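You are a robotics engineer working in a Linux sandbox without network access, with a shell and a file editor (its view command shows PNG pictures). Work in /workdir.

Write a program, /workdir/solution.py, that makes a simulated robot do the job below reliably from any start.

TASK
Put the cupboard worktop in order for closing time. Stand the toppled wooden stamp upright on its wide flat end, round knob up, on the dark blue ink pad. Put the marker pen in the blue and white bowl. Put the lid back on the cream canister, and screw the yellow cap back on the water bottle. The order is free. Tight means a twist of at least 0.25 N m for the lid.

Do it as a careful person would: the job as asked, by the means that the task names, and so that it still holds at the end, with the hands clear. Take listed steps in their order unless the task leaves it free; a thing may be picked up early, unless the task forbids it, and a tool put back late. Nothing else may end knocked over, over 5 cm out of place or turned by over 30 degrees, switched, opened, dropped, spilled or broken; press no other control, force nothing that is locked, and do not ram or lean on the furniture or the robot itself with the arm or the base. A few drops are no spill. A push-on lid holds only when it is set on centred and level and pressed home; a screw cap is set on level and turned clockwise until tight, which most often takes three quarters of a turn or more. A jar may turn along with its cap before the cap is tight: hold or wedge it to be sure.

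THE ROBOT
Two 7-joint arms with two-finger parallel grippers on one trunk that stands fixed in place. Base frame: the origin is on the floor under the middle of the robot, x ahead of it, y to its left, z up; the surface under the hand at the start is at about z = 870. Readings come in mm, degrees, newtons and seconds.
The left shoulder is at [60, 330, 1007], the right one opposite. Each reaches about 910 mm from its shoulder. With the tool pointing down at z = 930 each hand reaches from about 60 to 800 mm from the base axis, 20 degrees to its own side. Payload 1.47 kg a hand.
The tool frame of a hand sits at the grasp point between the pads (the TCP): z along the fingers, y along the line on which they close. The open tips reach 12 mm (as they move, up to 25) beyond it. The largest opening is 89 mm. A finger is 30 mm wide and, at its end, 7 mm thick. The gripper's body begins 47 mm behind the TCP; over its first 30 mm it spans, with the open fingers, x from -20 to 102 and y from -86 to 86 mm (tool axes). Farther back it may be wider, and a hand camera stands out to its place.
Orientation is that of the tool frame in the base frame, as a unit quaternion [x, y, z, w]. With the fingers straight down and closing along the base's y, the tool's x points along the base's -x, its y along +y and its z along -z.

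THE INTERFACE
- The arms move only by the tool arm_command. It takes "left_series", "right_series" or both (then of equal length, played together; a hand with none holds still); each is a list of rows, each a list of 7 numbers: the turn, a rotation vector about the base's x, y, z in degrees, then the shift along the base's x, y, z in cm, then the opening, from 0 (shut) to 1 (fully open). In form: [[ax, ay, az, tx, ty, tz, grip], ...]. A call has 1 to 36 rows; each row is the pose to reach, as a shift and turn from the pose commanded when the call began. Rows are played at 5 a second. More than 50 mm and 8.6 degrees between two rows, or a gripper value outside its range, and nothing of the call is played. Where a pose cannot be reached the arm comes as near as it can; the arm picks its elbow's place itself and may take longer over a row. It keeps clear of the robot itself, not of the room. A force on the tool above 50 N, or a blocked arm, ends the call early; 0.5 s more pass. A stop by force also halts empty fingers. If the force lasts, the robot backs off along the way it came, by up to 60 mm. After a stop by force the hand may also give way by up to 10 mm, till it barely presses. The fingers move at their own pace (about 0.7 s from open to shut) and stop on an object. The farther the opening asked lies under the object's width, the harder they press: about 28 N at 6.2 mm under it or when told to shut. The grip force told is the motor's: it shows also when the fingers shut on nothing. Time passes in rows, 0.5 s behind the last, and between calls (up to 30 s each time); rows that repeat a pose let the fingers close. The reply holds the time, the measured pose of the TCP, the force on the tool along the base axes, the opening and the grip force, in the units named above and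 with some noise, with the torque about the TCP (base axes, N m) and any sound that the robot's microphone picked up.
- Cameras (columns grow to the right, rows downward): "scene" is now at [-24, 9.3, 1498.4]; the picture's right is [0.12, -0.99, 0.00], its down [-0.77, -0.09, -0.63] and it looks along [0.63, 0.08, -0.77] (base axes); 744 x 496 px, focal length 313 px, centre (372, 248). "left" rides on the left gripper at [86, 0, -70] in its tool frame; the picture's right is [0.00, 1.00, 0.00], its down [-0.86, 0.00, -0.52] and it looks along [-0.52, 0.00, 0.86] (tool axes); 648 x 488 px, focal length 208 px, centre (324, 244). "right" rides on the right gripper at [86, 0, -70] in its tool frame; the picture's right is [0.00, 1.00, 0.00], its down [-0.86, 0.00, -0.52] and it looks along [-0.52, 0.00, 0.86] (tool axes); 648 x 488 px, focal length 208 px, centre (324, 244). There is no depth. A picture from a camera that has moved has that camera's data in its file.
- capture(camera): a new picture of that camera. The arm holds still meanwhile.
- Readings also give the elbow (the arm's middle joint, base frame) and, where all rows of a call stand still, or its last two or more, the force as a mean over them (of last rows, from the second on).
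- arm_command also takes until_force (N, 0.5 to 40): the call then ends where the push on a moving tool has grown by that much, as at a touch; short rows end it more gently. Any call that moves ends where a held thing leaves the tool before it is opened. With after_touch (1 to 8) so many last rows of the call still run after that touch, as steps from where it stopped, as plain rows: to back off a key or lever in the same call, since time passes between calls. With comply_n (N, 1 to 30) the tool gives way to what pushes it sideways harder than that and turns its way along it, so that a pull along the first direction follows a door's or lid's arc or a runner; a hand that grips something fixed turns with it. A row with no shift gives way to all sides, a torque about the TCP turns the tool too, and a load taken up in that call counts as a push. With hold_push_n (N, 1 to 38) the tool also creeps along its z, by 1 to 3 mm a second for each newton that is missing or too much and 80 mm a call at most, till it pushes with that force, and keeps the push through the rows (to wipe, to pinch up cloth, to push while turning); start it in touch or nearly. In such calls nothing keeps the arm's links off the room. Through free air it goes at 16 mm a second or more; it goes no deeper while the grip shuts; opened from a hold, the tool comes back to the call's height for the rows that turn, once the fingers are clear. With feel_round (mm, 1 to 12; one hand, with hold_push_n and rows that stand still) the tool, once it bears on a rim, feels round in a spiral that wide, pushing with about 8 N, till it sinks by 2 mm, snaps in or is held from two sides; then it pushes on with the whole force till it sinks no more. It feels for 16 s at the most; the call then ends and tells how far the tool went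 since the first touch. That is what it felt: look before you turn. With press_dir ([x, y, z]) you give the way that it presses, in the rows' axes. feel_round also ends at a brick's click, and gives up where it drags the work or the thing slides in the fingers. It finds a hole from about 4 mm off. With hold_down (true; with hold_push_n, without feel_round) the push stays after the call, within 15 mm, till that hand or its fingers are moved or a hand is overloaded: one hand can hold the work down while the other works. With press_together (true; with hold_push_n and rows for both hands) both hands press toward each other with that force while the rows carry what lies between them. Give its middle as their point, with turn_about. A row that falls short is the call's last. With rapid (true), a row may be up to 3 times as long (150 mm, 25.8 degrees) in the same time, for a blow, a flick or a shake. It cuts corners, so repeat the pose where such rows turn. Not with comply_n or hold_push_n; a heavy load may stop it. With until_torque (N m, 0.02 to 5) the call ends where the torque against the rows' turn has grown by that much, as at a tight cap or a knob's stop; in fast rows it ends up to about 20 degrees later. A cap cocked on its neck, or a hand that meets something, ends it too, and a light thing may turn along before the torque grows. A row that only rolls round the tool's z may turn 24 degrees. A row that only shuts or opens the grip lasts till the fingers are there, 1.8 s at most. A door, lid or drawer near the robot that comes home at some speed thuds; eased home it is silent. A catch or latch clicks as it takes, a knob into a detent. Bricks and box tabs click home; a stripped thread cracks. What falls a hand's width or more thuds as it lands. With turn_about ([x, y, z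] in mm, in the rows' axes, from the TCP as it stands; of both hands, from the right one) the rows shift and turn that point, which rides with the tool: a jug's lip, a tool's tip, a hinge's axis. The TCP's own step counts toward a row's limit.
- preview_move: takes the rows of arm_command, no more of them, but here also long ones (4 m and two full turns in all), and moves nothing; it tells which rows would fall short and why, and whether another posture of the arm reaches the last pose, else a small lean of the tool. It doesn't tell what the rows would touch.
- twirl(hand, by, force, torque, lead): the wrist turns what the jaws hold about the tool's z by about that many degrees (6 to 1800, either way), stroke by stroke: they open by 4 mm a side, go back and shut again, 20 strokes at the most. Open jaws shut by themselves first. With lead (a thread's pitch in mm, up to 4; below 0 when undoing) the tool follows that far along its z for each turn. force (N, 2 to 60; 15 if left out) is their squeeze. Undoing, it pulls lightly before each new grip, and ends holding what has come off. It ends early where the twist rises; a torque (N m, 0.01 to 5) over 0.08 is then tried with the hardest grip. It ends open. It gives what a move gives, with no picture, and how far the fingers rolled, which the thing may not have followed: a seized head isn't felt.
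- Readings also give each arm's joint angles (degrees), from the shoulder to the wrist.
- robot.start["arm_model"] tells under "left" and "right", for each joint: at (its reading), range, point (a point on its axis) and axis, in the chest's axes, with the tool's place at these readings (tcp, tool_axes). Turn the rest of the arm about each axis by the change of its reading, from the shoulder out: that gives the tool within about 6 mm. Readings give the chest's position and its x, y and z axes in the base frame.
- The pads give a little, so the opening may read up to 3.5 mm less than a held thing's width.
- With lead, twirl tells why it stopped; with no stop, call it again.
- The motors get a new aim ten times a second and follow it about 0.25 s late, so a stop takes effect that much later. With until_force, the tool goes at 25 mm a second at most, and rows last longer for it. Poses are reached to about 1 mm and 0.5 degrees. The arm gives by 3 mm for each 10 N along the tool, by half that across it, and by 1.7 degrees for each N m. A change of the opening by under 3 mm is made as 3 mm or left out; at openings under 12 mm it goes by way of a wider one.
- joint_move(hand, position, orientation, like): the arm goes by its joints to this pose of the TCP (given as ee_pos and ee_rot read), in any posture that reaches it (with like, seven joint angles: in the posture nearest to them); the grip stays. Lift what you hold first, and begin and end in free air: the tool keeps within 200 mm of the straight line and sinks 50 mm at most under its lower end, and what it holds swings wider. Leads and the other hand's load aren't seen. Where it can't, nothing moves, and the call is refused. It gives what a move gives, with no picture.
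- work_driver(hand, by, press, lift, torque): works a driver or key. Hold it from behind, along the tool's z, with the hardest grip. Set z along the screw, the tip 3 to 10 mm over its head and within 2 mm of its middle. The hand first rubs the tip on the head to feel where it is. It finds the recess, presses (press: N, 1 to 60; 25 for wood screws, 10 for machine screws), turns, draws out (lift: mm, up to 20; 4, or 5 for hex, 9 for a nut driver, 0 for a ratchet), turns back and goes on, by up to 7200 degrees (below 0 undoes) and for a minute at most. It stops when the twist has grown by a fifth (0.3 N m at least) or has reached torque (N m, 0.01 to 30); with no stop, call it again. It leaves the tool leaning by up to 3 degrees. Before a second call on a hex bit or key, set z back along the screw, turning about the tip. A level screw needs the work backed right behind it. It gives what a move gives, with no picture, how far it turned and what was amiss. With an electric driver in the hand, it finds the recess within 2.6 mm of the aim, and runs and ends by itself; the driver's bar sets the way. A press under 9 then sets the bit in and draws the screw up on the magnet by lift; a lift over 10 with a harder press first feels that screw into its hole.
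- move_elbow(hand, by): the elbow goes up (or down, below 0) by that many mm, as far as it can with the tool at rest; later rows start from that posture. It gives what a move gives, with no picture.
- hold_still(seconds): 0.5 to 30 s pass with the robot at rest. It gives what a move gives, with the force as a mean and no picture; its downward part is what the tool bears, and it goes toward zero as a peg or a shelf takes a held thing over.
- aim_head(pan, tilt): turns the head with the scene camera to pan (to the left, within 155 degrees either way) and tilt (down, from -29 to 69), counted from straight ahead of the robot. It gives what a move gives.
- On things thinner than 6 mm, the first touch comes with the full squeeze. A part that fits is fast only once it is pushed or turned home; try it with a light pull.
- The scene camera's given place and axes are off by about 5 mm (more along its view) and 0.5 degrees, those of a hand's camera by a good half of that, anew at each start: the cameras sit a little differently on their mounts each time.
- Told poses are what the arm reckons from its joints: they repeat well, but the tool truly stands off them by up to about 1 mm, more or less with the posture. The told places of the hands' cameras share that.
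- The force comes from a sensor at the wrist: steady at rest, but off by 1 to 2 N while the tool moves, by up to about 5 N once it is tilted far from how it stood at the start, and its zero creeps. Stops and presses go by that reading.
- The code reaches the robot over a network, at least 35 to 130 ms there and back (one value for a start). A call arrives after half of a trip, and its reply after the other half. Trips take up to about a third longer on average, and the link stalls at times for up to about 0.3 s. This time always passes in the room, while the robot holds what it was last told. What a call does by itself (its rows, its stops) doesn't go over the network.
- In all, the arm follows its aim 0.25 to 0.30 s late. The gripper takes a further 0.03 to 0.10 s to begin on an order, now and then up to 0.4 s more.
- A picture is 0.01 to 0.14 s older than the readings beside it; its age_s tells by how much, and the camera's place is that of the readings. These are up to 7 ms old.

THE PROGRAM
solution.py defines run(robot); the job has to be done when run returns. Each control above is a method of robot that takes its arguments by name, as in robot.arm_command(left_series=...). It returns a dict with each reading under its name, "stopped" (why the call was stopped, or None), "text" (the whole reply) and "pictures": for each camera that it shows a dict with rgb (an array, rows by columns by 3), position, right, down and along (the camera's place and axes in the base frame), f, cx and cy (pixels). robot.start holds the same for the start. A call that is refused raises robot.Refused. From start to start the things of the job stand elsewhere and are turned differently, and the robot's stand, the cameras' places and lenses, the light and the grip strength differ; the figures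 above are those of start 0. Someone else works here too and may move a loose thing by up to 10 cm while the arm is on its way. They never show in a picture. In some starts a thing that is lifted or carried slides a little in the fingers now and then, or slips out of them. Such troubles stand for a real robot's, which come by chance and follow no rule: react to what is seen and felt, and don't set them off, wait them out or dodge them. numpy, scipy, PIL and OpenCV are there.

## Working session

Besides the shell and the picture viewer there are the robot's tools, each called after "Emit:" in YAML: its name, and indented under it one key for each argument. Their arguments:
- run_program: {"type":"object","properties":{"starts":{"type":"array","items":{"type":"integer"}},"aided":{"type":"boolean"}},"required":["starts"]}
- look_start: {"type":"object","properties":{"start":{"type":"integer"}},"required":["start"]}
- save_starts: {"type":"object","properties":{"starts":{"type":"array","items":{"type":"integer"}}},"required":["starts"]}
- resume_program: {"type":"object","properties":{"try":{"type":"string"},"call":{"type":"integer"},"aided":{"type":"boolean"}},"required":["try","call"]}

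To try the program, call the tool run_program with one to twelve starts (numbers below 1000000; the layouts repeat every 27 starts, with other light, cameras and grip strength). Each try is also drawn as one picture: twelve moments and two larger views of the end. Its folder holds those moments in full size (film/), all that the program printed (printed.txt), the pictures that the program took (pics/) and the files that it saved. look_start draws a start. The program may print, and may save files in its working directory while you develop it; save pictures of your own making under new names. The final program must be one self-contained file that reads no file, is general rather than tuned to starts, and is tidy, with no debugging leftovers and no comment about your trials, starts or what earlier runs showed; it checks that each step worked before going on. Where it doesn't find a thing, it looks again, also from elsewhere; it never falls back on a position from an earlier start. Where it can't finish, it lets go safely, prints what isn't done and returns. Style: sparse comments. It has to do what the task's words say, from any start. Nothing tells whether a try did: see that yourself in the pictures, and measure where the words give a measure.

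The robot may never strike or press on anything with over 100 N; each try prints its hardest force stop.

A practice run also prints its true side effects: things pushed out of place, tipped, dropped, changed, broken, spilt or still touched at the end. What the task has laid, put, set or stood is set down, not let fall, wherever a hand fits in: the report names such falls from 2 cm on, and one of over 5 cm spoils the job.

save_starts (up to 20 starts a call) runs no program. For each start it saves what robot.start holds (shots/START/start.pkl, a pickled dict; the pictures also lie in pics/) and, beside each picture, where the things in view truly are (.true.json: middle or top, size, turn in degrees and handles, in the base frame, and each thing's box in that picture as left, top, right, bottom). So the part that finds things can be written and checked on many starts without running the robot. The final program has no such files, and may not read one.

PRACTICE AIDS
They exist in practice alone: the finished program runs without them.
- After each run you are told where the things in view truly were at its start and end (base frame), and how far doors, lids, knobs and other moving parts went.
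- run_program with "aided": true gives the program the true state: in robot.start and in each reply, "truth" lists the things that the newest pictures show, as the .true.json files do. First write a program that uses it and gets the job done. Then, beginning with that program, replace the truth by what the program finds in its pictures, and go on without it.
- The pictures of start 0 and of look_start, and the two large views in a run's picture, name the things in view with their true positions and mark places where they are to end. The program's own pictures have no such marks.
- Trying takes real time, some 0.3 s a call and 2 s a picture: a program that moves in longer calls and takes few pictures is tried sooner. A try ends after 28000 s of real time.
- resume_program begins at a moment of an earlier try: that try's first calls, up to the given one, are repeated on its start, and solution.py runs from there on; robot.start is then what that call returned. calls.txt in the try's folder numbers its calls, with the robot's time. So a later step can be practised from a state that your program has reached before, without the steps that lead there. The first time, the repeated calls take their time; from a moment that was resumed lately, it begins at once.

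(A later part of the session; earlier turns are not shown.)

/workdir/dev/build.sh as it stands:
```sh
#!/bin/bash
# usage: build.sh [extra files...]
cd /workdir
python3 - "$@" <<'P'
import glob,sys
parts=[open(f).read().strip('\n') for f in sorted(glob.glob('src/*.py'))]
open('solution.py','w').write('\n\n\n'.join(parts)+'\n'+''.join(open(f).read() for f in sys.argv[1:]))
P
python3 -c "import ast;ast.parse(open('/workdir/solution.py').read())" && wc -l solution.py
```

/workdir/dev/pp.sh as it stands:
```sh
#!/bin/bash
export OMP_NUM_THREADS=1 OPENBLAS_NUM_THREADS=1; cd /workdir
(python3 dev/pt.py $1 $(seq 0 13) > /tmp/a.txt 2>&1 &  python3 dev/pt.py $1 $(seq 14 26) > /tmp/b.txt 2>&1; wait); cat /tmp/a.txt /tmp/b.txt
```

```bash
cd /workdir; SEED=3 dev/pp.sh cap | sed 's/np.float64//; s/array//; s/  */ /g' | paste - - ; SEED=4 MV=bottle dev/pp.sh cap | sed 's/np.float64//; s/array//; s/  */ /g' | paste - -; dev/build.sh dev/log.py; python3 -c "import solution"
```

```text
0 ('left', (140.0), ([-0., 0., 0.]), True) 2s	1 ('left', (120.0), ([-0., 0., 0.]), True) 3s
2 ('right', (-120.0), ([-0., -0., 0.]), True) 2s	3 ('right', (-60.0), ([-0., -0., 0.]), True) 3s
4 ('left', (120.0), ([-0., 0., 0.]), True) 2s	5 ('left', (120.0), ([-0., 0., 0.]), True) 2s
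6 ('right', (-100.0), ([-0., -0., 0.]), True) 2s	7 ('left', (100.0), ([-0., 0., 0.]), True) 2s
8 ('right', (-100.0), ([-0., -0., 0.]), True) 6s	9 ('left', (120.0), ([-0., 0., 0.]), True) 2s
10 ('left', (100.0), ([-0., 0., 0.]), True) 3s	11 ('left', (60.0), ([-0., 0., 0.]), True) 3s
12 ('left', (0.0), ([-8.1, 34.1, 4. ]), True) 4s	13 ('right', (-100.0), ([-0., -0., 0.]), True) 3s
14 ('left', (140.0), ([-0., 0., 0.]), True) 2s	15 ('right', (-60.0), ([-0., -0., 0.]), True) 5s
16 ('left', (140.0), ([-0., 0., 0.]), True) 3s	17 ('left', (0.0), ([-0., 0., 0.]), True) 3s
18 ('left', (140.0), ([-0., 0., 0.]), True) 2s	19 ('right', (-60.0), ([-0., -0., 0.]), True) 7s
20 ('left', (140.0), ([-0., 0., 0.]), True) 2s	21 ('left', (120.0), ([-0., 0., 0.]), True) 3s
22 ('left', (120.0), ([-0., 0., 0.]), True) 2s	23 ('left', (120.0), ([-0., 0., 0.]), True) 2s
24 ('left', (120.0), ([-26. , 23.5, 4. ]), True) 7s	25 ('left', (100.0), ([-0., 0., 0.]), True) 2s
26 ('right', (-60.0), ([-0., -0., 0.]), True) 5s	
 moved bottle [ 5 45] 0 ('left', (120.0), ([-0., 0., 0.]), True) 2s	 moved bottle [ 56 -75] 1 ('left', (100.0), ([-63.1, 30.3, 4. ]), True) 17s
 moved bottle [-10 -43] 2 ('right', (-140.0), ([-0., -0., 0.]), True) 2s	 moved bottle [ 0 73] 3 ('right', (-20.0), ([ -3.1, -34.9, 4. ]), True) 5s
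 moved bottle [-29 -37] 4 ('right', (-60.0), ([-0., -0., 0.]), True) 5s	 moved bottle [-46 28] 5 ('left', (140.0), ([-0., 0., 0.]), True) 2s
 moved bottle [ 7 -64] 6 ('right', (-100.0), ([-0., -0., 0.]), False) 3s	 moved bottle [-72 -53] 7 ('left', (120.0), ([-0., 0., 0.]), False) 3s
 moved bottle [44 20] 8 ('right', (-60.0), ([-0., -0., 0.]), True) 6s	 moved bottle [-82 47] 9 ('left', (140.0), ([-0., 0., 0.]), True) 2s
 moved bottle [-82 -39] 10 ('right', (-120.0), ([-0., -0., 0.]), True) 4s	 moved bottle [ 5 92] 11 ('left', (100.0), ([-0., 0., 0.]), True) 3s
 moved bottle [-19 72] 12 ('left', (20.0), ([-0., -0., 0.]), False) 3s	 moved bottle [-47 11] 13 ('left', (120.0), ([-0., 0., 0.]), True) 3s
 moved bottle [39 13] 14 ('left', (140.0), ([-0., 0., 0.]), True) 2s	 moved bottle [19 52] 15 ('left', (140.0), ([-0., 0., 0.]), True) 2s
 moved bottle [-34 28] 16 ('left', (120.0), ([-0., 0., 0.]), True) 5s	 moved bottle [31 64] 17 ('right', (-60.0), ([-0., -0., 0.]), True) 6s
 moved bottle [-20 -53] 18 ('left', (140.0), ([-0., 0., 0.]), True) 2s	 moved bottle [-25 61] 19 ('right', (-80.0), ([-0., -0., 0.]), True) 5s
 moved bottle [92 5] 20 ('left', (120.0), ([-0., 0., 0.]), True) 2s	 moved bottle [ 0 -80] 21 ('left', (140.0), ([-0., 0., 0.]), True) 3s
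 moved bottle [ 3 -92] 22 ('left', (140.0), ([-0., 0., 0.]), True) 2s	 moved bottle [ 3 84] 23 ('left', (100.0), ([-0., 0., 0.]), True) 1s
 moved bottle [ 37 -17] 24 ('left', (100.0), ([-52. , 46.9, 4. ]), True) 21s	 moved bottle [-41 -51] 25 ('left', (120.0), ([-0., 0., 0.]), True) 3s
 moved bottle [17 58] 26 ('right', (-60.0), ([-0., -0., 0.]), True) 6s	
1700 solution.py
```

Emit:
run_program:
  starts: [1,11,12,13,14,4,6,7]
  aided: true

```text
start 1: the program ran to its end; ended at 306 s after 156 calls; force stops 0; side effects: none; picture: runs/021_start1/film.png
truly, at the start (base frame, mm): rubber stamp middle [427.0, 271.0, 886.0], turned 96.0 degrees; ink pad middle [398.0, 192.0, 876.0], turned -51.0 degrees; water bottle middle [599.0, 122.0, 976.0], turned -177.0 degrees; canister middle [497.0, -316.0, 937.0], turned 73.0 degrees; marker pen middle [558.0, -110.0, 879.0], turned -89.0 degrees; cereal bowl middle [761.0, -56.0, 904.0], turned 26.0 degrees; lid middle [466.0, -50.0, 876.0], turned 90.0 degrees
truly, at the end (base frame, mm): rubber stamp middle [399.0, 192.0, 922.0], turned 9.0 degrees; ink pad middle [398.0, 192.0, 876.0], turned -51.0 degrees; water bottle middle [599.0, 121.0, 976.0], turned 176.0 degrees; canister middle [498.0, -316.0, 937.0], turned 73.0 degrees; marker pen middle [773.0, -37.0, 918.0], turned 60.0 degrees; cereal bowl middle [761.0, -56.0, 904.0], turned 26.0 degrees; lid middle [498.0, -316.0, 1013.0], turned 90.0 degrees; lid middle [599.0, 121.0, 1080.0], turned 29.0 degrees; roll of bin bags middle [544.0, 280.0, 896.0], turned 90.0 degrees; microfibre cloth middle [499.0, 571.0, 873.0], its own corners [[673.0, 411.0, 873.0], [658.0, 734.0, 873.0], [335.0, 725.0, 874.0], [350.0, 402.0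, 873.0]], 100% lying open
truly, parts that move: spray bottle trigger turns from 0 (shut) to 20 (open) degrees: -0 at the start, -0 to -0 on the way, -0 at the end; right store cupboard door turns from 0 (shut) to 108 (open) degrees: 0 at the start, 0 to 0 on the way, 0 at the end
cap the twist at the wrist rose to the torque asked for 259.0
lid 120.5 ['snap', 'pop', 'snap']
pen 452
stamp [  23.1559985 -105.4828763   16.       ] 89.99999999999999
stamp [-1.13745703 -0.0617488  13.        ] 1.9090959104164224e-06

start 11: the program ran to its end; ended at 505 s after 276 calls; force stops 0; side effects: none; picture: runs/021_start11/film.png
truly, at the start (base frame, mm): rubber stamp middle [398.0, 257.0, 886.0], turned 142.0 degrees; ink pad middle [395.0, 185.0, 876.0], turned -159.0 degrees; water bottle middle [511.0, -27.0, 976.0], turned 25.0 degrees; canister middle [477.0, -393.0, 937.0], turned -82.0 degrees; marker pen middle [350.0, -159.0, 879.0], turned -65.0 degrees; cereal bowl middle [735.0, -190.0, 904.0], turned -87.0 degrees; lid middle [350.0, -17.0, 876.0], turned 90.0 degrees; spray bottle trigger middle [670.0, 190.0, 1095.0], turned to -0.0 degrees (shut 0.0, open 20.0); roll of bin bags middle [494.0, 230.0, 896.0], turned 90.0 degrees
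truly, at the end (base frame, mm): rubber stamp middle [394.0, 185.0, 922.0], turned -159.0 degrees; ink pad middle [395.0, 185.0, 876.0], turned -159.0 degrees; water bottle middle [510.0, -26.0, 976.0], turned 26.0 degrees; canister middle [477.0, -393.0, 937.0], turned -82.0 degrees; marker pen middle [748.0, -172.0, 919.0], turned 61.0 degrees; cereal bowl middle [735.0, -190.0, 904.0], turned -87.0 degrees; lid middle [477.0, -393.0, 1013.0], turned 90.0 degrees; spray bottle trigger middle [670.0, 190.0, 1095.0], turned to -0.0 degrees (shut 0.0, open 20.0); microfibre cloth middle [449.0, 521.0, 873.0], its own corners [[623.0, 360.0, 873.0], [608.0, 684.0, 873.0], [285.0, 675.0, 874.0], [300.0, 352.0, 873.0]], 100% lying open; roll of bin bags middle [494.0, 230.0, 896.0], turned 90.0 degrees; lid middle [510.0, -26.0, 1080.0], turned -170.0 degrees
truly, parts that move: spray bottle trigger turns from 0 (shut) to 20 (open) degrees: -0 at the start, -0 to -0 on the way, -0 at the end; right store cupboard door turns from 0 (shut) to 108 (open) degrees: 0 at the start, 0 to 0 on the way, 0 at the end
Trouble: the bottle is not where it was.
Trouble: the bottle is not where it was.
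lid 120.9 ['snap', 'pop', 'snap']
pen 448
stamp [61.99764485 86.33905201 16.        ] 89.99999999999999
stamp [-0.7249328  0.0712806 13.       ] 0.0
cap the twist at the wrist rose to the torque asked for 251.0

start 12: the program ran to its end; ended at 417 s after 206 calls; force stops 0; side effects: none; picture: runs/021_start12/film.png
truly, at the start (base frame, mm): rubber stamp middle [419.0, 315.0, 886.0], turned 100.0 degrees; ink pad middle [511.0, 150.0, 876.0], turned -167.0 degrees; water bottle middle [635.0, 263.0, 976.0], turned -113.0 degrees; canister middle [382.0, -114.0, 937.0], turned 111.0 degrees; marker pen middle [405.0, -7.0, 879.0], turned -168.0 degrees; cereal bowl middle [752.0, 64.0, 904.0], turned 69.0 degrees; lid middle [400.0, 77.0, 876.0], turned 90.0 degrees; sev crumb middle [364.0, 344.0, 872.0], turned 168.0 degrees; lid middle [620.0, -123.0, 892.0], turned 90.0 degrees; sev crumb middle [369.0, 368.0, 872.0], turned 180.0 degrees; sev crumb middle [393.0, 370.0, 872.0], turned 149.0 degrees; sev crumb middle [370.0, 393.0, 872.0], turned -114.0 degrees; spray bottle trigger middle [720.0, 284.0, 1095.0], turned to -0.0 degrees (shut 0.0, open 20.0); roll of bin bags middle [544.0, 330.0, 896.0], turned 90.0 degrees; sev crumb middle [366.0, 417.0, 872.0], turned 147.0 degrees
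truly, at the end (base frame, mm): rubber stamp middle [573.0, 205.0, 889.0], turned 99.0 degrees; ink pad middle [511.0, 150.0, 876.0], turned -167.0 degrees; water bottle middle [635.0, 264.0, 976.0], turned -110.0 degrees; canister middle [383.0, -114.0, 937.0], turned 111.0 degrees; marker pen middle [749.0, 66.0, 929.0], turned -45.0 degrees; cereal bowl middle [753.0, 63.0, 904.0], turned 69.0 degrees; lid middle [635.0, 264.0, 1080.0], turned -130.0 degrees; spray bottle trigger middle [720.0, 284.0, 1095.0], turned to -0.0 degrees (shut 0.0, open 20.0); lid middle [383.0, -114.0, 1013.0], turned 90.0 degrees; roll of bin bags middle [544.0, 330.0, 896.0], turned 90.0 degrees
truly, parts that move: spray bottle trigger turns from 0 (shut) to 20 (open) degrees: -0 at the start, -0 to -0 on the way, -0 at the end; right store cupboard door turns from 0 (shut) to 108 (open) degrees: 0 at the start, 0 to 0 on the way, 0 at the end
cap the twist at the wrist rose to the torque asked for 256.0
lid 120.4 ['snap']
pen 252
stamp [-14.02984823 180.8272473   16.        ] 89.99999999999999
Trouble: the stamp slipped out of the fingers.
stamp [33.91911913 44.17667285 16.        ] 89.99999999999999
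Trouble: neither hand can bring the stamp to its place.
stamp [34.32662019 46.22467765 16.        ] 89.99999999999999
Trouble: neither hand can bring the stamp to its place.
stamp [33.68383539 45.14831533 16.        ] 89.99999999999999
Trouble: neither hand can bring the stamp to its place.
stamp [34.34348838 42.53233925 16.        ] 89.99999999999999
Trouble: neither hand can bring the stamp to its place.
Not done: the stamp is not on or in the pad.

start 13: the program ran to its end; ended at 456 s after 247 calls; force stops 0; side effects: none; picture: runs/021_start13/film.png
truly, at the start (base frame, mm): rubber stamp middle [419.0, 215.0, 886.0], turned 100.0 degrees; ink pad middle [410.0, 81.0, 876.0], turned 91.0 degrees; water bottle middle [578.0, -11.0, 976.0], turned -115.0 degrees; canister middle [447.0, -387.0, 937.0], turned 88.0 degrees; marker pen middle [452.0, -168.0, 879.0], turned 93.0 degrees; cereal bowl middle [726.0, -62.0, 904.0], turned 9.0 degrees; lid middle [400.0, -14.0, 876.0], turned 90.0 degrees; spray bottle trigger middle [720.0, 192.0, 1095.0], turned to -0.0 degrees (shut 0.0, open 20.0); roll of bin bags middle [544.0, 230.0, 896.0], turned 90.0 degrees
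truly, at the end (base frame, mm): rubber stamp middle [410.0, 82.0, 922.0], turned -19.0 degrees; ink pad middle [410.0, 81.0, 876.0], turned 91.0 degrees; water bottle middle [578.0, -11.0, 976.0], turned -114.0 degrees; canister middle [447.0, -386.0, 937.0], turned 88.0 degrees; marker pen middle [735.0, -42.0, 919.0], turned -119.0 degrees; cereal bowl middle [726.0, -62.0, 904.0], turned 9.0 degrees; lid middle [447.0, -386.0, 1013.0], turned 86.0 degrees; spray bottle trigger middle [720.0, 192.0, 1095.0], turned to -0.0 degrees (shut 0.0, open 20.0); microfibre cloth middle [499.0, 521.0, 873.0], its own corners [[673.0, 361.0, 873.0], [658.0, 684.0, 873.0], [335.0, 675.0, 874.0], [350.0, 352.0, 873.0]], 100% lying open; roll of bin bags middle [544.0, 230.0, 896.0], turned 90.0 degrees
truly, parts that move: spray bottle trigger turns from 0 (shut) to 20 (open) degrees: -0 at the start, -0 to -0 on the way, -0 at the end; right store cupboard door turns from 0 (shut) to 108 (open) degrees: 0 at the start, 0 to 0 on the way, 0 at the end
cap the twist at the wrist rose to the torque asked for 244.0
Trouble: nothing was felt under the lid.
Trouble: nothing was felt under the lid.
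pen 84
stamp [140.86870258 -49.10095286  16.        ] 89.99999999999999
stamp [-0.22851602 -0.58847072 13.        ] 1.7075472925031877e-06
lid 121.0 ['snap']

start 14: the program ran to its end; ended at 286 s after 153 calls; force stops 0; side effects: none; picture: runs/021_start14/film.png
truly, at the start (base frame, mm): rubber stamp middle [369.0, 265.0, 886.0], turned 100.0 degrees; ink pad middle [362.0, 188.0, 876.0], turned -77.0 degrees; water bottle middle [443.0, 31.0, 976.0], turned -56.0 degrees; canister middle [299.0, -108.0, 937.0], turned 163.0 degrees; marker pen middle [538.0, 15.0, 879.0], turned -111.0 degrees; cereal bowl middle [697.0, 17.0, 904.0], turned -168.0 degrees; spray bottle trigger middle [670.0, 249.0, 1095.0], turned to -0.0 degrees (shut 0.0, open 20.0); lid middle [350.0, 43.0, 876.0], turned 90.0 degrees; roll of bin bags middle [494.0, 280.0, 896.0], turned 90.0 degrees; spray bottle middle [670.0, 213.0, 1005.0], turned -90.0 degrees
truly, at the end (base frame, mm): rubber stamp middle [362.0, 188.0, 922.0], turned -177.0 degrees; ink pad middle [362.0, 188.0, 876.0], turned -77.0 degrees; water bottle middle [443.0, 31.0, 976.0], turned -55.0 degrees; canister middle [300.0, -108.0, 937.0], turned 164.0 degrees; marker pen middle [699.0, -6.0, 919.0], turned 92.0 degrees; cereal bowl middle [697.0, 17.0, 904.0], turned -168.0 degrees; spray bottle trigger middle [670.0, 249.0, 1095.0], turned to -0.0 degrees (shut 0.0, open 20.0); roll of bin bags middle [494.0, 280.0, 896.0], turned 90.0 degrees; lid middle [300.0, -108.0, 1014.0], turned 105.0 degrees; microfibre cloth middle [449.0, 571.0, 873.0], its own corners [[623.0, 410.0, 873.0], [608.0, 734.0, 873.0], [285.0, 725.0, 874.0], [300.0, 402.0, 873.0]], 100% lying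 open; lid middle [443.0, 31.0, 1080.0], turned -36.0 degrees; spray bottle middle [670.0, 213.0, 1005.0], turned -90.0 degrees
truly, parts that move: spray bottle trigger turns from 0 (shut) to 20 (open) degrees: -0 at the start, -0 to -0 on the way, -0 at the end; right store cupboard door turns from 0 (shut) to 108 (open) degrees: 0 at the start, 0 to 0 on the way, 0 at the end
cap the twist at the wrist rose to the torque asked for 243.0
lid 121.9 ['snap']
pen 332
stamp [ 71.77246725 -63.91996231  16.        ] 89.99999999999999
stamp [ 1.43953843  0.0719685  13.        ] 8.537736462515939e-07

start 4: the program ran to its end; ended at 275 s after 152 calls; force stops 0; side effects: none; picture: runs/021_start4/film.png
truly, at the start (base frame, mm): rubber stamp middle [369.0, 265.0, 886.0], turned 100.0 degrees; ink pad middle [299.0, 173.0, 876.0], turned 81.0 degrees; water bottle middle [496.0, 124.0, 976.0], turned -143.0 degrees; canister middle [409.0, -346.0, 937.0], turned -142.0 degrees; marker pen middle [403.0, -97.0, 879.0], turned 174.0 degrees; cereal bowl middle [737.0, -90.0, 904.0], turned -79.0 degrees; spray bottle trigger middle [712.0, 157.0, 1095.0], turned to -0.0 degrees (shut 0.0, open 20.0); roll of bin bags middle [494.0, 280.0, 896.0], turned 90.0 degrees; lid middle [392.0, -50.0, 876.0], turned 90.0 degrees; sev crumb middle [343.0, 320.0, 872.0], turned 149.0 degrees; sev crumb middle [319.0, 318.0, 872.0], turned 180.0 degrees; sev crumb middle [320.0, 343.0, 872.0], turned -114.0 degrees; spray bottle middle [712.0, 121.0, 1005.0], turned -90.0 degrees; lid middle [612.0, -250.0, 892.0], turned 90.0 degrees
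truly, at the end (base frame, mm): rubber stamp middle [300.0, 174.0, 922.0], turned 21.0 degrees; ink pad middle [299.0, 173.0, 876.0], turned 81.0 degrees; water bottle middle [496.0, 124.0, 976.0], turned -143.0 degrees; canister middle [410.0, -345.0, 937.0], turned -143.0 degrees; marker pen middle [750.0, -70.0, 919.0], turned 61.0 degrees; cereal bowl middle [737.0, -90.0, 904.0], turned -79.0 degrees; lid middle [410.0, -345.0, 1012.0], turned 75.0 degrees; lid middle [496.0, 124.0, 1080.0], turned -162.0 degrees; roll of bin bags middle [494.0, 280.0, 896.0], turned 90.0 degrees; microfibre cloth middle [449.0, 571.0, 873.0], its own corners [[623.0, 411.0, 873.0], [608.0, 734.0, 873.0], [285.0, 725.0, 874.0], [300.0, 402.0, 873.0]], 100% lying open; spray bottle trigger middle [712.0, 157.0, 1095.0], turned to -0.0 degrees (shut 0.0, open 20.0)
truly, parts that move: spray bottle trigger turns from 0 (shut) to 20 (open) degrees: -0 at the start, -0 to -0 on the way, -0 at the end; right store cupboard door turns from 0 (shut) to 108 (open) degrees: 0 at the start, 0 to 0 on the way, 0 at the end
cap the twist at the wrist rose to the torque asked for 234.0
lid 119.3 ['snap']
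pen 272
stamp [114.78778192 -91.67738353  16.        ] 89.99999999999999
stamp [-1.27073043 -1.18125979 13.        ] 8.537736462515939e-07

start 6: the program ran to its end; ended at 516 s after 283 calls; force stops 0; side effects: none; picture: runs/021_start6/film.png
truly, at the start (base frame, mm): rubber stamp middle [369.0, 265.0, 886.0], turned 100.0 degrees; ink pad middle [449.0, 82.0, 876.0], turned 11.0 degrees; water bottle middle [546.0, -30.0, 976.0], turned 37.0 degrees; canister middle [302.0, -160.0, 937.0], turned 86.0 degrees; marker pen middle [366.0, 4.0, 879.0], turned -9.0 degrees; cereal bowl middle [702.0, -63.0, 904.0], turned -8.0 degrees; lid middle [420.0, -50.0, 876.0], turned 90.0 degrees
truly, at the end (base frame, mm): rubber stamp middle [449.0, 81.0, 922.0], turned -130.0 degrees; ink pad middle [449.0, 82.0, 876.0], turned 11.0 degrees; water bottle middle [545.0, -30.0, 976.0], turned 37.0 degrees; canister middle [302.0, -160.0, 937.0], turned 86.0 degrees; marker pen middle [716.0, -80.0, 919.0], turned -46.0 degrees; cereal bowl middle [702.0, -63.0, 904.0], turned -8.0 degrees; lid middle [302.0, -159.0, 1014.0], turned 90.0 degrees; roll of bin bags middle [494.0, 280.0, 896.0], turned 90.0 degrees; microfibre cloth middle [449.0, 571.0, 873.0], its own corners [[623.0, 410.0, 873.0], [608.0, 734.0, 873.0], [285.0, 725.0, 874.0], [300.0, 402.0, 873.0]], 100% lying open; spray bottle trigger middle [740.0, 157.0, 1095.0], turned to -0.0 degrees (shut 0.0, open 20.0); lid middle [545.0, -30.0, 1080.0], turned -99.0 degrees
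truly, parts that move: spray bottle trigger turns from 0 (shut) to 20 (open) degrees: -0 at the start, -0 to -0 on the way, -0 at the end; right store cupboard door turns from 0 (shut) to 108 (open) degrees: 0 at the start, 0 to 0 on the way, 0 at the end
Trouble: the bottle is not where it was.
Trouble: the bottle is not where it was.
lid 122.2 ['snap']
pen 384
stamp [ -4.5647206  194.48243547  16.        ] 89.99999999999999
stamp [-0.63523473 -0.01492791 13.        ] 8.537736462515939e-07
cap the twist at the wrist rose to the torque asked for 251.0

start 7: the program ran to its end; ended at 315 s after 163 calls; force stops 0; side effects: none; picture: runs/021_start7/film.png
truly, at the start (base frame, mm): rubber stamp middle [369.0, 265.0, 886.0], turned 100.0 degrees; ink pad middle [425.0, 48.0, 876.0], turned 73.0 degrees; water bottle middle [609.0, 110.0, 976.0], turned -5.0 degrees; canister middle [419.0, -227.0, 937.0], turned -152.0 degrees; marker pen middle [491.0, -102.0, 879.0], turned 2.0 degrees; cereal bowl middle [698.0, -49.0, 904.0], turned -105.0 degrees; roll of bin bags middle [494.0, 280.0, 896.0], turned 90.0 degrees; sev crumb middle [344.0, 320.0, 872.0], turned 149.0 degrees; lid middle [445.0, -50.0, 876.0], turned 90.0 degrees; spray bottle trigger middle [765.0, 157.0, 1095.0], turned to -0.0 degrees (shut 0.0, open 20.0)
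truly, at the end (base frame, mm): rubber stamp middle [424.0, 47.0, 922.0], turned 53.0 degrees; ink pad middle [425.0, 48.0, 876.0], turned 73.0 degrees; water bottle middle [607.0, 111.0, 976.0], turned -6.0 degrees; canister middle [420.0, -227.0, 937.0], turned -152.0 degrees; marker pen middle [709.0, -28.0, 919.0], turned -124.0 degrees; cereal bowl middle [698.0, -49.0, 904.0], turned -105.0 degrees; lid middle [420.0, -227.0, 1013.0], turned 90.0 degrees; roll of bin bags middle [494.0, 280.0, 896.0], turned 90.0 degrees; lid middle [607.0, 111.0, 1080.0], turned 51.0 degrees; microfibre cloth middle [449.0, 571.0, 873.0], its own corners [[623.0, 410.0, 873.0], [608.0, 734.0, 873.0], [285.0, 725.0, 874.0], [300.0, 402.0, 873.0]], 100% lying open
truly, parts that move: spray bottle trigger turns from 0 (shut) to 20 (open) degrees: -0 at the start, -0 to -0 on the way, -0 at the end; right store cupboard door turns from 0 (shut) to 108 (open) degrees: 0 at the start, 0 to 0 on the way, 0 at the end
cap the twist at the wrist rose to the torque asked for 243.0
lid 120.8 ['snap', 'pop', 'snap']
pen 376
stamp [209.19881183  81.92529727  16.        ] 89.99999999999999
stamp [-1.30734543  0.19707284 13.        ] 0.0
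```

```bash
cd /workdir && ls && wc -l src/*.py && cat src/10_head.py src/20_things.py
```

```text
dev
pics
runs
shots
solution.py
src
start0
  107 src/10_head.py
  120 src/20_things.py
  253 src/30_vision.py
  143 src/40_arm.py
  187 src/45_plan.py
  196 src/48_tasks.py
  317 src/50_worker.py
  329 src/60_jobs.py
 1652 total
"""Tidy the worktop: cap on the bottle, lid on the canister, pen in the bowl, stamp on the pad.

Lengths are in mm and angles in degrees, in the base frame unless named otherwise.
"""
from collections import namedtuple
from copy import copy
from itertools import product

import cv2
import numpy as np
from scipy.optimize import least_squares
from scipy.spatial.transform import Rotation

HANDS = ("left", "right")
OTHER = {"left": "right", "right": "left"}
SIDE = {"left": 1.0, "right": -1.0}
TOP = 870.0
SPAN = 88.9
EX, EY, EZ = np.eye(3)
DOWN = np.diag([-1.0, 1.0, -1.0])


class Trouble(Exception):
    """A step did not work as it should."""


# ---------------------------------------------------------------- geometry

def spin(vector):
    return Rotation.from_rotvec(vector, degrees=True).as_matrix()


def turn_between(a, b):
    return Rotation.from_matrix(b @ np.swapaxes(a, -1, -2)).as_rotvec(degrees=True)


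def heading(angle):
    return np.array([np.cos(np.radians(angle)), np.sin(np.radians(angle)), 0.0])


def bearing(vector):
    return np.degrees(np.arctan2(vector[1], vector[0]))


def wrap(angle):
    return (angle + 180.0) % 360.0 - 180.0


def ramp(x, low, high):
    return np.clip((x - low) / (high - low), 0.0, 1.0)


def apart(a, b):
    return float(np.hypot(a[0] - b[0], a[1] - b[1]))


def at_height(p, z):
    return np.array([p[0], p[1], z], float)


class Pose(namedtuple("Pose", "p R")):
    def __call__(self, points):
        return np.asarray(points, float) @ self.R.T + self.p

    def __matmul__(self, other):
        return Pose(self(other.p), self.R @ other.R)

    def inverse(self):
        return Pose(-self.p @ self.R, self.R.T)

    def shifted(self, by):
        return Pose(self.p + by, self.R)

    def upright(self, z):
        return Pose(at_height(self.p, z), spin(EZ * bearing(self.R[:, 0])))

    def near(self, other, distance, angle):
        return np.linalg.norm(self.p - other.p) < distance and np.linalg.norm(turn_between(self.R, other.R)) < angle

    @property
    def lean(self):
        return np.degrees(np.arccos(np.clip(self.R[2, 2], -1.0, 1.0)))


def backed(pose, by):
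    return pose.shifted(-by * pose.R[:, 2])


def tip_depth(opening):
    """How far the fingertips reach beyond the TCP at this opening."""
    return np.sqrt(55.0 ** 2 - (opening / 2 - 9.0) ** 2) - 30.0


def lathe(profile, n=48):
    angles = np.arange(n) * 360.0 / n
    return np.array([heading(a) * r + EZ * z for r, z in profile for a in angles])


def lattice(xs, ys, zs):
    return np.array(list(product(xs, ys, zs)), float)


def outward(points):
    flat = points * [1, 1, 0]
    return flat / np.linalg.norm(flat, axis=1, keepdims=True)


# ---------------------------------------------------------------- the things

# A cue is a set of points that show a colour (or lack it, with sign -1); an outline is a convex
# part whose edge is looked for. A rest is a way in which the thing can lie on a flat top.
Cue = namedtuple("Cue", "colour points sign normals", defaults=(1, None))
Outline = namedtuple("Outline", "colour points")
Kind = namedtuple("Kind", "cues outlines symmetry rests solids")

STANDING = Pose(np.zeros(3), np.eye(3))
CAP_R, CAP_H = 15.6, 12.8
BOTTLE_R, BOTTLE_WAIST, BOTTLE_H, RING_H, CAP_SEAT = 32.0, 60.0, 213.0, 199.4, 203.0
CANISTER_R, CANISTER_H = 53.0, 135.0
LID_R, LID_H, LID_CROWN, LID_SEAT = 56.0, 44.0, 25.0, 122.0
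PAD_H = 13.0
PEN_R, PEN_HALF = 9.0, 67.5
BOWL_R, BOWL_H = 75.0, 68.0
BOWL_INSIDE = np.array([(0, 11), (28, 12), (42, 20), (55, 32), (65, 47), (72, 68)], float)
KNOB = np.array([0.0, 0.0, 61.0])
HOMES = {"cap": "bottle", "lid": "canister", "pen": "bowl", "stamp": "pad"}


def disc(radius, z):
    return np.vstack([lathe([(radius, z)], 14), lathe([(radius / 2, z)], 6)])


def wall(colour, profile, sink=0.0):
    points = lathe(profile, 20)
    return Cue(colour, points, 1, outward(points) - EZ * sink)


def faces(colour, parts):
    return Cue(colour, np.vstack([points for _, points in parts]), 1,
               np.vstack([np.tile(normal, (len(points), 1)) for normal, points in parts]))


def label(angles, heights):
    """Points on the oval body of the spray bottle."""
    return np.array([heading(a) * [55, 29, 0] + EZ * z for a in angles for z in heights])


def along_x(points):
    return points[:, [2, 0, 1]]


KINDS = {
    "cap": Kind(
        [Cue("yellow", disc(11, 12)), Cue("yellow", lathe([(25, 7)], 16), -1)],
        [Outline("yellow", lathe([(CAP_R, 0), (CAP_R, 11.6), (14.8, CAP_H)]))],
        0, [STANDING], [("post", CAP_R, 0, CAP_H)]),
    "bottle": Kind(
        [wall("trace", [(15, RING_H)], -0.3), Cue("warm", lathe([(29, RING_H)], 16), -1),
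         Cue("water", lathe([(12, 112), (12, 126), (10, 140)], 5)),
         Cue("warm", lathe([(14, 70), (14, 105)], 5), -1)],
        [Outline("gold", lathe([(15.7, RING_H - 2.1), (15.7, RING_H + 2.1)]))],
        0, [STANDING], [("post", BOTTLE_R, 0, 150), ("post", 25, 150, 175), ("post", 17, 175, 218)]),
    "canister": Kind(
        [Cue("inside", disc(44, CANISTER_H)), Cue("inside", lathe([(61, CANISTER_H)], 20), -1)],
        [Outline("inside", lathe([(51.3, CANISTER_H - 1.2)]))],
        0, [STANDING], [("post", CANISTER_R, 0, CANISTER_H)]),
    "lid": Kind(
        [Cue("cream", lathe([(46, 20), (34, 22)], 12)), Cue("wood", disc(5, 39))],
        [Outline("cream", lathe([(54.9, -0.5), (55, 14.5), (53.3, 18), (49.3, 20.6)])),
         Outline("wood", lathe([(8.6, 34.6), (11.1, 38.6), (8.6, 42.6)], 24))],
        0, [STANDING], [("post", LID_R, 0, LID_CROWN), ("post", 11, LID_CROWN, LID_H)]),
    "pad": Kind(
        [Cue("navy", lattice((-43, -22, 0, 22, 43), (-28, -10, 10, 28), [PAD_H])),
         Cue("navy", np.vstack([lattice((-40, -20, 0, 20, 40), (-44, 44), [8]),
                                lattice((-59, 59), (-26, -9, 9, 26), [8])]), -1)],
        [Outline("navy", lattice((-49.1, 49.1), (-34, 34), (1.5, 10)))],
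        180, [STANDING], [("box", (-50, -35, 0), (50, 35, PAD_H))]),
    "bowl": Kind(
        [wall("blue", [(68, 48), (73, 60)], 0.6), Cue("ivory", disc(55, BOWL_H)),
         Cue("ivory", lathe([(88, BOWL_H)], 20), -1)],
        [Outline("ivory", lathe([(73, BOWL_H - 0.5)]))],
        0, [STANDING], [("shell", BOWL_INSIDE)]),
    "pen": Kind(
        [Cue("dark", lattice((23, 33, 43, 53, 62), (-4, 4), [0])),
         Cue("light", lattice((-54, -42, -30, -18, -6, 8), (-3, 3), [2])),
         Cue("dark", np.vstack([lattice((25, 42, 60), (-19, 19), [0]), [[80, 0, 0]]]), -1),
         Cue("light", lattice((-50, -25, 0), (-16, 16), [0]), -1)],
        [Outline("black", along_x(lathe([(9, 19), (9, 66)], 12))),
         Outline("black", along_x(lathe([(8.2, -67), (8.2, -59)], 12)))],
        360, [Pose(EZ * PEN_R, np.eye(3))], [("box", (-PEN_HALF, -9, -9), (PEN_HALF, 9, 9))]),
    "stamp": Kind(
        [Cue("wood", np.vstack([lattice((-9, 0, 9), [0], (52, 60)), lattice([0], [0], (26, 35, 44, 72))])),
         faces("grain", [(EZ, lattice((-26, -17, 17, 26), (-9, 9), [18]))]
               + [(s * EX, lattice([s * 31], (-8, 8), (7, 14))) for s in (-1, 1)]
               + [(s * EY, lattice((-28, -14, 14, 28), [s * 16], [16.5])) for s in (-1, 1)]),
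         Cue("wood", np.vstack([lattice((-24, 24), [0], (48, 62, 76)), lattice((-12, 12), [0], [90]),
                                lattice((-40, 40), [0], (5, 15))]), -1)],
        [Outline("wood", lattice((-30.8, 30.8), (-15.5, 15.5), (14.6, 17.6))),
         Outline("wood", lathe([(7.3, 37), (14.7, 57), (15.3, 63), (13.6, 69), (7.8, 74.5), (1, 77)], 16))],
        360, [Pose(EZ * 16, spin(EX * 90)), STANDING, Pose(EZ * 31, spin(EY * 104))],
        [("box", (-31, -16, 0), (31, 16, 18)), ("box", (-15, -15, 18), (15, 15, 78))]),
    "spray": Kind(
        [Cue("leafy", lattice((-7, 7), [0], (214, 224))),
         Cue("leafy", np.array([(-38, 0, 212), (-39, 0, 224), (-47, 0, 260), (0, 0, 219)])),
         faces("leafy", [(heading(a), label([a], (16, 38, 60, 88))) for a in (-130, -110, -90, -70, -50)]),
         Cue("green", np.vstack([label((-115, -90, -65), (112, -10)), lattice((-64, 64), [0], (30, 70))]), -1)],
        [Outline("green", lathe([(16.5, 210), (16.5, 229)], 16)),
         Outline("green", lattice((-55, -40), (-8, 8), (252, 269))),
         *(Outline("green", label((a, a + 29), (8, 98))) for a in (-148, -119, -90, -61))],
        360, [STANDING],
        [("box", (-57, -20, 0), (57, 20, 130)), ("box", (-42, -31, 0), (42, 31, 130)),
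         ("box", (-44, -25, 130), (44, 25, 200)), ("box", (-60, -20, 200), (60, 20, 273))]),
    "roll": Kind(
        [Cue("wrapper", lattice((-80, -55, -28, 0, 28, 55, 80), (-14, 0, 14), [28])),
         faces("green", [(np.array([0, y, z - 26]) / 26, lattice((-60, -30, 0, 30, 60), [y], [z]))
                         for y, z in ((13, 48), (20, 42), (25, 33))]),
         Cue("green", lattice((-60, -30, 0, 30, 60), (0, -10), [51]), -1),
         Cue("wrapper", np.vstack([lattice((-60, 0, 60), (-44, 44), [28]), lattice((-110, 110), [0], [28])]), -1)],
        [Outline("wrapper", np.vstack([along_x(lathe([(25.5, -73), (25.5, 73)], 16)) + EZ * 26.5,
                                       lattice((-94, 94), (-25, 25), [26])]))],
        360, [STANDING], [("box", (-84, -27, 0), (84, 27, 55)), ("box", (-97, -27, 0), (97, 27, 36))]),
    "fingers": Kind(
        [], [Outline("black", np.vstack([lattice((-15.4, 14), [side * 44.95], (11.8, -18)),
                                         lattice([14], [side * 52.7], (11.8, 2))])) for side in (-1, 1)], 0, [], []),
}
```

```bash
cd /workdir && cat src/30_vision.py
```

```text
# ---------------------------------------------------------------- vision

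def colour_layers(rgb):
    """Soft masks of the colours that matter, balanced on the grey top and walls."""
    image = cv2.GaussianBlur(np.asarray(rgb, np.float32), (0, 0), 0.7)
    grey = image[::4, ::4].reshape(-1, 3) + 1.0
    grey = grey[(grey.mean(1) > 45) & (grey.mean(1) < 220)]
    tint = np.log(grey / grey.mean(1, keepdims=True))
    cast = np.median(tint, 0)
    for width in (0.06, 0.03, 0.02):
        near = np.abs(tint - cast).max(1) < width
        cast = np.median(tint[near], 0) if near.any() else cast
    image = image / (np.exp(cast) * np.median(grey.mean(1))).astype(np.float32)
    log = np.log(image + 0.06)
    red, blue, shine = log[..., 0] - log[..., 1], log[..., 2] - log[..., 1], image.mean(2)
    small = cv2.resize(np.clip(shine * 100, 0, 255).astype(np.uint8), None, fx=0.25, fy=0.25)
    around = cv2.resize(cv2.medianBlur(small, 21), shine.shape[::-1]).astype(np.float32) / 100
    contrast = shine / (around + 0.01)
    plain = ramp(np.hypot(red, blue), 0.22, 0.12)
    green = ramp(red, -0.15, -0.35) * ramp(blue, -0.1, -0.3)
    dark = ramp(contrast, 0.7, 0.42) * plain
    hue = ramp(red, -0.08, 0.0) * ramp(-blue - 2.0 * red, -0.03, 0.05)
    yellow = ramp(blue, -0.11, -0.42) * hue
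    wood = ramp(red, 0.04, 0.11) * ramp(red - blue, 0.09, 0.22) * ramp(2.6 * red + blue, 0.0, 0.08)
    return {
        "yellow": yellow,
        "gold": ramp(blue, -0.02, -0.24) * hue,
        "trace": cv2.blur(cv2.dilate(yellow, np.ones((3, 3))), (3, 3)),
        "warm": ramp(blue, -0.16, -0.3),
        "water": 0.15 + 0.85 * ramp(blue - red, 0.02, 0.09) * ramp(blue, 0.3, 0.2) * ramp(blue, -0.06, -0.02),
        "leafy": cv2.dilate(green, np.ones((5, 5))),
        "wood": wood,
        "grain": 0.15 + 0.85 * cv2.dilate(wood, np.ones((3, 3))),
        "navy": ramp(blue, 0.13, 0.3) * ramp(red, -0.4, -0.25),
        "blue": ramp(blue, 0.15, 0.35) * ramp(red, -0.12, -0.32),
        "cream": ramp(blue, -0.04, -0.095) * ramp(blue, -0.27, -0.19) * ramp(shine, 0.3, 0.45),
        "ivory": ramp(cv2.GaussianBlur(blue, (0, 0), 0.8), -0.012, -0.052) * ramp(blue, -0.27, -0.19),
        "inside": np.maximum(ramp(blue, -0.15, -0.26) * ramp(red, 0.04, 0.1) * ramp(shine, 0.95, 0.7),
                             ramp(shine, 0.25, 0.15)),
        "pale": ramp(shine, 0.5, 0.9) * plain,
        "light": ramp(contrast, 0.95, 1.25) * plain,
        "wrapper": np.maximum(green, dark),
        "green": green,
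        "dark": dark,
        "black": 2.0 - 2.0 * np.minimum(shine, 1.5),
    }


def sample(image, uv, border=0.0):
    flat = np.nan_to_num(uv.reshape(-1, 2), nan=-9.0).clip(-9, 9999).astype(np.float32) - 0.5
    count = len(flat)
    grid = np.resize(flat, (-(-count // 1000), 1000, 2))
    values = cv2.remap(image, grid, None, cv2.INTER_LINEAR, borderValue=border)
    return values.ravel()[:count].reshape(uv.shape[:-1])


class View:
    """A picture with its camera; `mount` corrects the camera's told place (shift, turn)."""

    def __init__(self, camera, picture, mount):
        self.camera, self.mount, self.focal = camera, mount, picture["f"]
        self.centre = np.array([picture["cx"], picture["cy"]])
        axes = np.array([picture["right"], picture["down"], picture["along"]], float).T
        self.told = Pose(np.array(picture["position"], float), Rotation.from_matrix(axes).as_matrix())
        self.layers = colour_layers(picture["rgb"])
        self.free = np.ones(picture["rgb"].shape[:2], np.float32)

    def hiding(self, parts):
        """The same view, but for what these convex sets of points cover."""
        hidden = np.zeros(self.free.shape, np.uint8)
        for part in parts:
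            uv = self.pixels(part)
            uv = uv[np.isfinite(uv[:, 0])].clip(-3000, 3000)
            if len(uv) > 2:
                cv2.fillConvexPoly(hidden, cv2.convexHull(uv.astype(np.int32)), 1)
        view = copy(self)
        view.free = self.free * (1 - cv2.dilate(hidden, np.ones((9, 9), np.uint8)))
        return view

    def eye(self, mount=None):
        mount = self.mount if mount is None else mount
        return self.told @ Pose(mount[:3], spin(mount[3:]))

    def pixels(self, points, mount=None):
        eye = self.eye(mount)
        local = (points - eye.p) @ eye.R
        depth = np.where(local[..., 2:] > 5, local[..., 2:], np.nan)
        return self.centre + self.focal * local[..., :2] / depth


def support(cues, places, turns, views):
    """How well each view bears out each pose, from 0 to 1; NaN where it does not show the place."""
    table = np.ones((len(views), len(places)))
    for cue in cues:
        points = places[:, None] + cue.points @ np.swapaxes(turns, 1, 2)
        for row, view in zip(table, views):
            uv = view.pixels(points)
            wanted = np.ones(points.shape[:2])
            if cue.normals is not None:
                ray = view.eye().p - points
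                facing = np.sum(ray * (cue.normals @ np.swapaxes(turns, 1, 2)), 2)
                wanted = (facing > 0.1 * np.linalg.norm(ray, axis=2)) * 1.0
            weight = wanted * sample(view.free, uv)
            share = np.sum(weight * sample(view.layers[cue.colour], uv), 1) / (weight.sum(1) + 1e-6)
            share = share if cue.sign > 0 else (1.0 - share) ** 2
            row *= np.where(weight.sum(1) > 0.5 * wanted.sum(1), share, np.where(wanted.any(1), np.nan, 0.35))
    return table


def agreement(table):
    """The views' joint support, the best counting most as glare or other things may spoil some; and their weight."""
    ranked = -np.sort(-np.sqrt(table), 0)
    weights = 0.62 ** np.arange(len(table))[:, None] * np.isfinite(ranked)
    return np.nansum(ranked * weights, 0) / (0.5 + 0.5 * np.maximum(weights.sum(0), 1)), weights.sum(0)


def score(name, pose, views):
    value, seen = agreement(support(KINDS[name].cues, pose.p[None], pose.R[None], views))
    return float(value[0] * (0.5 + 0.5 / max(seen[0], 1))), bool(seen[0])


def search(name, views, area, floor, room):
    """For each of its rests, the best pose of a thing at height `floor` in the free room of area (x0, x1, y0, y1)."""
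    kind = KINDS[name]
    step = 4.0 if kind.symmetry == 0 else 7.0
    grid = lattice(np.arange(area[0], area[1], step), np.arange(area[2], area[3], step), [floor])
    yaws = np.arange(0, max(kind.symmetry, 1), 15.0)
    found = []
    for rest in kind.rests:
        first = kind.cues[0]
        anchor = rest(first.points.mean(0))
        spots = grid + EZ * anchor[2]
        if kind.symmetry == 0:
            hint = support([first._replace(points=first.points[::2], normals=None)],
                           grid + rest.p, rest.R[None], views)
        else:
            blot = Cue(first.colour, lathe([(5, 0)], 5))
            hint = support([blot], spots, np.eye(3)[None], views)
        hint = agreement(hint)[0]
        order = np.argsort(-hint)[:6000 if kind.symmetry == 0 else 1500]
        spots = spots[order[hint[order] > 0.15]]
        spots = spots[room.gap(spots * [1, 1, 0] + EZ * (floor + 6), 0) > 2]
        if not len(spots):
            continue

        def rate(spots, yaws):
            turns = spin(yaws[:, None] * EZ)
            places = spots + turns @ (rest.p - anchor)
            return agreement(support(kind.cues, places, turns @ rest.R, views))[0], places, turns @ rest.R

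        tried, angles = np.repeat(spots, len(yaws), 0), np.tile(yaws, len(spots))
        values, peaks = rate(tried, angles)[0], []
        for _ in range(4):
            best = np.argmax(values)
            spot, yaw = tried[best], angles[best]
            for size in (3.0, 1.5):
                steps = lattice(*[np.arange(-2, 3) * size] * 2, np.arange(-2, 3) * size * 1.5 * bool(kind.symmetry))
                fine, places, turns = rate(spot + steps * [1, 1, 0], yaw + steps[:, 2])
                k = np.argmax(fine)
                spot, yaw = spot + steps[k] * [1, 1, 0], yaw + steps[k, 2]
            peaks.append((fine[k], Pose(places[k], turns[k])))
            values[np.linalg.norm(tried - tried[best], axis=1) < 20] = -1
        found.append(max(peaks, key=lambda peak: peak[0])[1])
    return found


def edges(name, outline, pose, view, reach):
    """Model points on the outline, their image normals, where the picture has that edge, and how many were sought."""
    uv = view.pixels(pose(outline.points))
    if not np.isfinite(uv).all():
        return None
    ring = cv2.convexHull(uv.astype(np.float32), returnPoints=False).ravel()
    ring = np.append(ring, ring[0])
    run = np.r_[0, np.cumsum(np.linalg.norm(np.diff(uv[ring], axis=0), axis=1))]
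    count = int(np.clip(run[-1] / 3, 8, 60))
    marks = (np.arange(count) + 0.5) * run[-1] / count
    side = np.searchsorted(run, marks) - 1
    part = ((marks - run[side]) / np.diff(run)[side])[:, None]
    points = outline.points[ring[side]] * (1 - part) + outline.points[ring[side + 1]] * part
    tangent = uv[ring[side + 1]] - uv[ring[side]]
    normal = tangent[:, ::-1] * [1, -1] / np.linalg.norm(tangent, axis=1, keepdims=True)
    spot = view.pixels(pose(points))
    normal *= np.sign(np.sum(normal * (spot - uv.mean(0)), 1, keepdims=True))
    sought = sample(view.free, spot) > 0.99
    for other in KINDS[name].outlines:
        if other is not outline and other.colour == outline.colour:
            hull = cv2.convexHull(np.nan_to_num(view.pixels(pose(other.points))).astype(np.float32))
            sought &= [cv2.pointPolygonTest(hull, tuple(p), True) < -2 for p in spot]
    reach = np.clip(reach * view.focal / np.linalg.norm(pose.p - view.told.p), 2.0, 25.0)
    offsets = np.arange(-reach - 1.5, reach + 1.6, 0.25)
    line = spot[:, None] + offsets[:, None] * normal[:, None]
    profile, clear = sample(view.layers[outline.colour], line), sample(view.free, line)
    drop = (profile[:, :-12] - profile[:, 12:]) * (np.minimum(clear[:, :-12], clear[:, 12:]) > 0.99)
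    middle = offsets[6:-6]
    best = np.argmax(drop * (1 - 0.4 * (middle / reach) ** 2), 1)
    rows = np.arange(count)
    slope = np.maximum(-np.diff(profile, axis=1), 0)[rows[:, None], best[:, None] + np.arange(12)]
    offset = offsets[best] + 0.25 * (slope @ (np.arange(12) + 0.5)) / (slope.sum(1) + 1e-9)
    good = sought & (drop[rows, best] > 0.4)
    level = np.sum(normal * spot, 1) + offset
    return points[good], normal[good], level[good], sought.sum()


def fit(poses, views, slack=(50, 50, 0, 0, 0, 30), frame=None, cameras=(), reaches=(8, 4, 2)):
    """Fits the things' outlines to the edges seen, and with them the mounts of the named cameras.

    slack says how far each part of a pose (shift, turn) may be off, about the thing's origin or in `frame`.
    Returns the poses and, for each, the share of its outline that was found in place.
    """
    names = list(poses)
    # The last unknown of each thing is by how many pixels blur makes it look fatter.
    slack = np.r_[slack, 0.9]
    free = [np.flatnonzero(slack * [1, 1, 1, 1, 1, bool(KINDS[n].symmetry), 1]) for n in names]
    cuts = np.cumsum([len(f) for f in free] + [6] * len(cameras))
    mounts = [next(v.mount for v in views if v.camera == c) for c in cameras]
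    spread = np.concatenate([slack[f] for f in free] + [[3, 3, 3, 0.4, 0.4, 0.4]] * len(cameras))
    x = np.concatenate([np.zeros(len(f)) for f in free] + mounts)

    def unpack(x):
        pieces, moved, fat = np.split(x, cuts[:-1]), {}, {}
        for name, index, piece in zip(names, free, pieces):
            change = np.zeros(7)
            change[index] = piece
            pivot = frame or STANDING.shifted(poses[name].p)
            moved[name] = pivot @ Pose(change[:3], spin(change[3:6])) @ pivot.inverse() @ poses[name]
            fat[name] = change[6]
        return moved, fat, dict(zip(cameras, pieces[len(names):]))

    def misses(x):
        moved, fat, mount = unpack(x)
        return [np.sum(normal * view.pixels(moved[name](points), mount.get(view.camera)), 1) + fat[name] - level
                for name, view, (points, normal, level, _) in seen]

    def cost(x):
        miss = np.nan_to_num(np.concatenate(misses(x)))
        return np.r_[0.5 * miss / np.sqrt(1 + np.abs(miss) / soft), x / spread]

    for reach in reaches:
        moved, soft = unpack(x)[0], reach / 8
        seen = [(n, v, edges(n, o, moved[n], v, reach)) for n in names for v in views for o in KINDS[n].outlines]
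        seen = [item for item in seen if item[2] is not None]
        if not seen:
            return poses, dict.fromkeys(names, 0.0)
        x = least_squares(cost, x, x_scale=np.minimum(spread, 3), max_nfev=12).x
        for mount, new in zip(mounts, unpack(x)[2].values()):
            mount[:] = new
    hits, total = dict.fromkeys(names, 0), dict.fromkeys(names, 1)
    for (name, _, found), miss in zip(seen, misses(x)):
        hits[name] += np.sum(np.abs(miss) < 1.2)
        total[name] += found[3]
    return unpack(x)[0], {n: hits[n] / total[n] for n in names}
```

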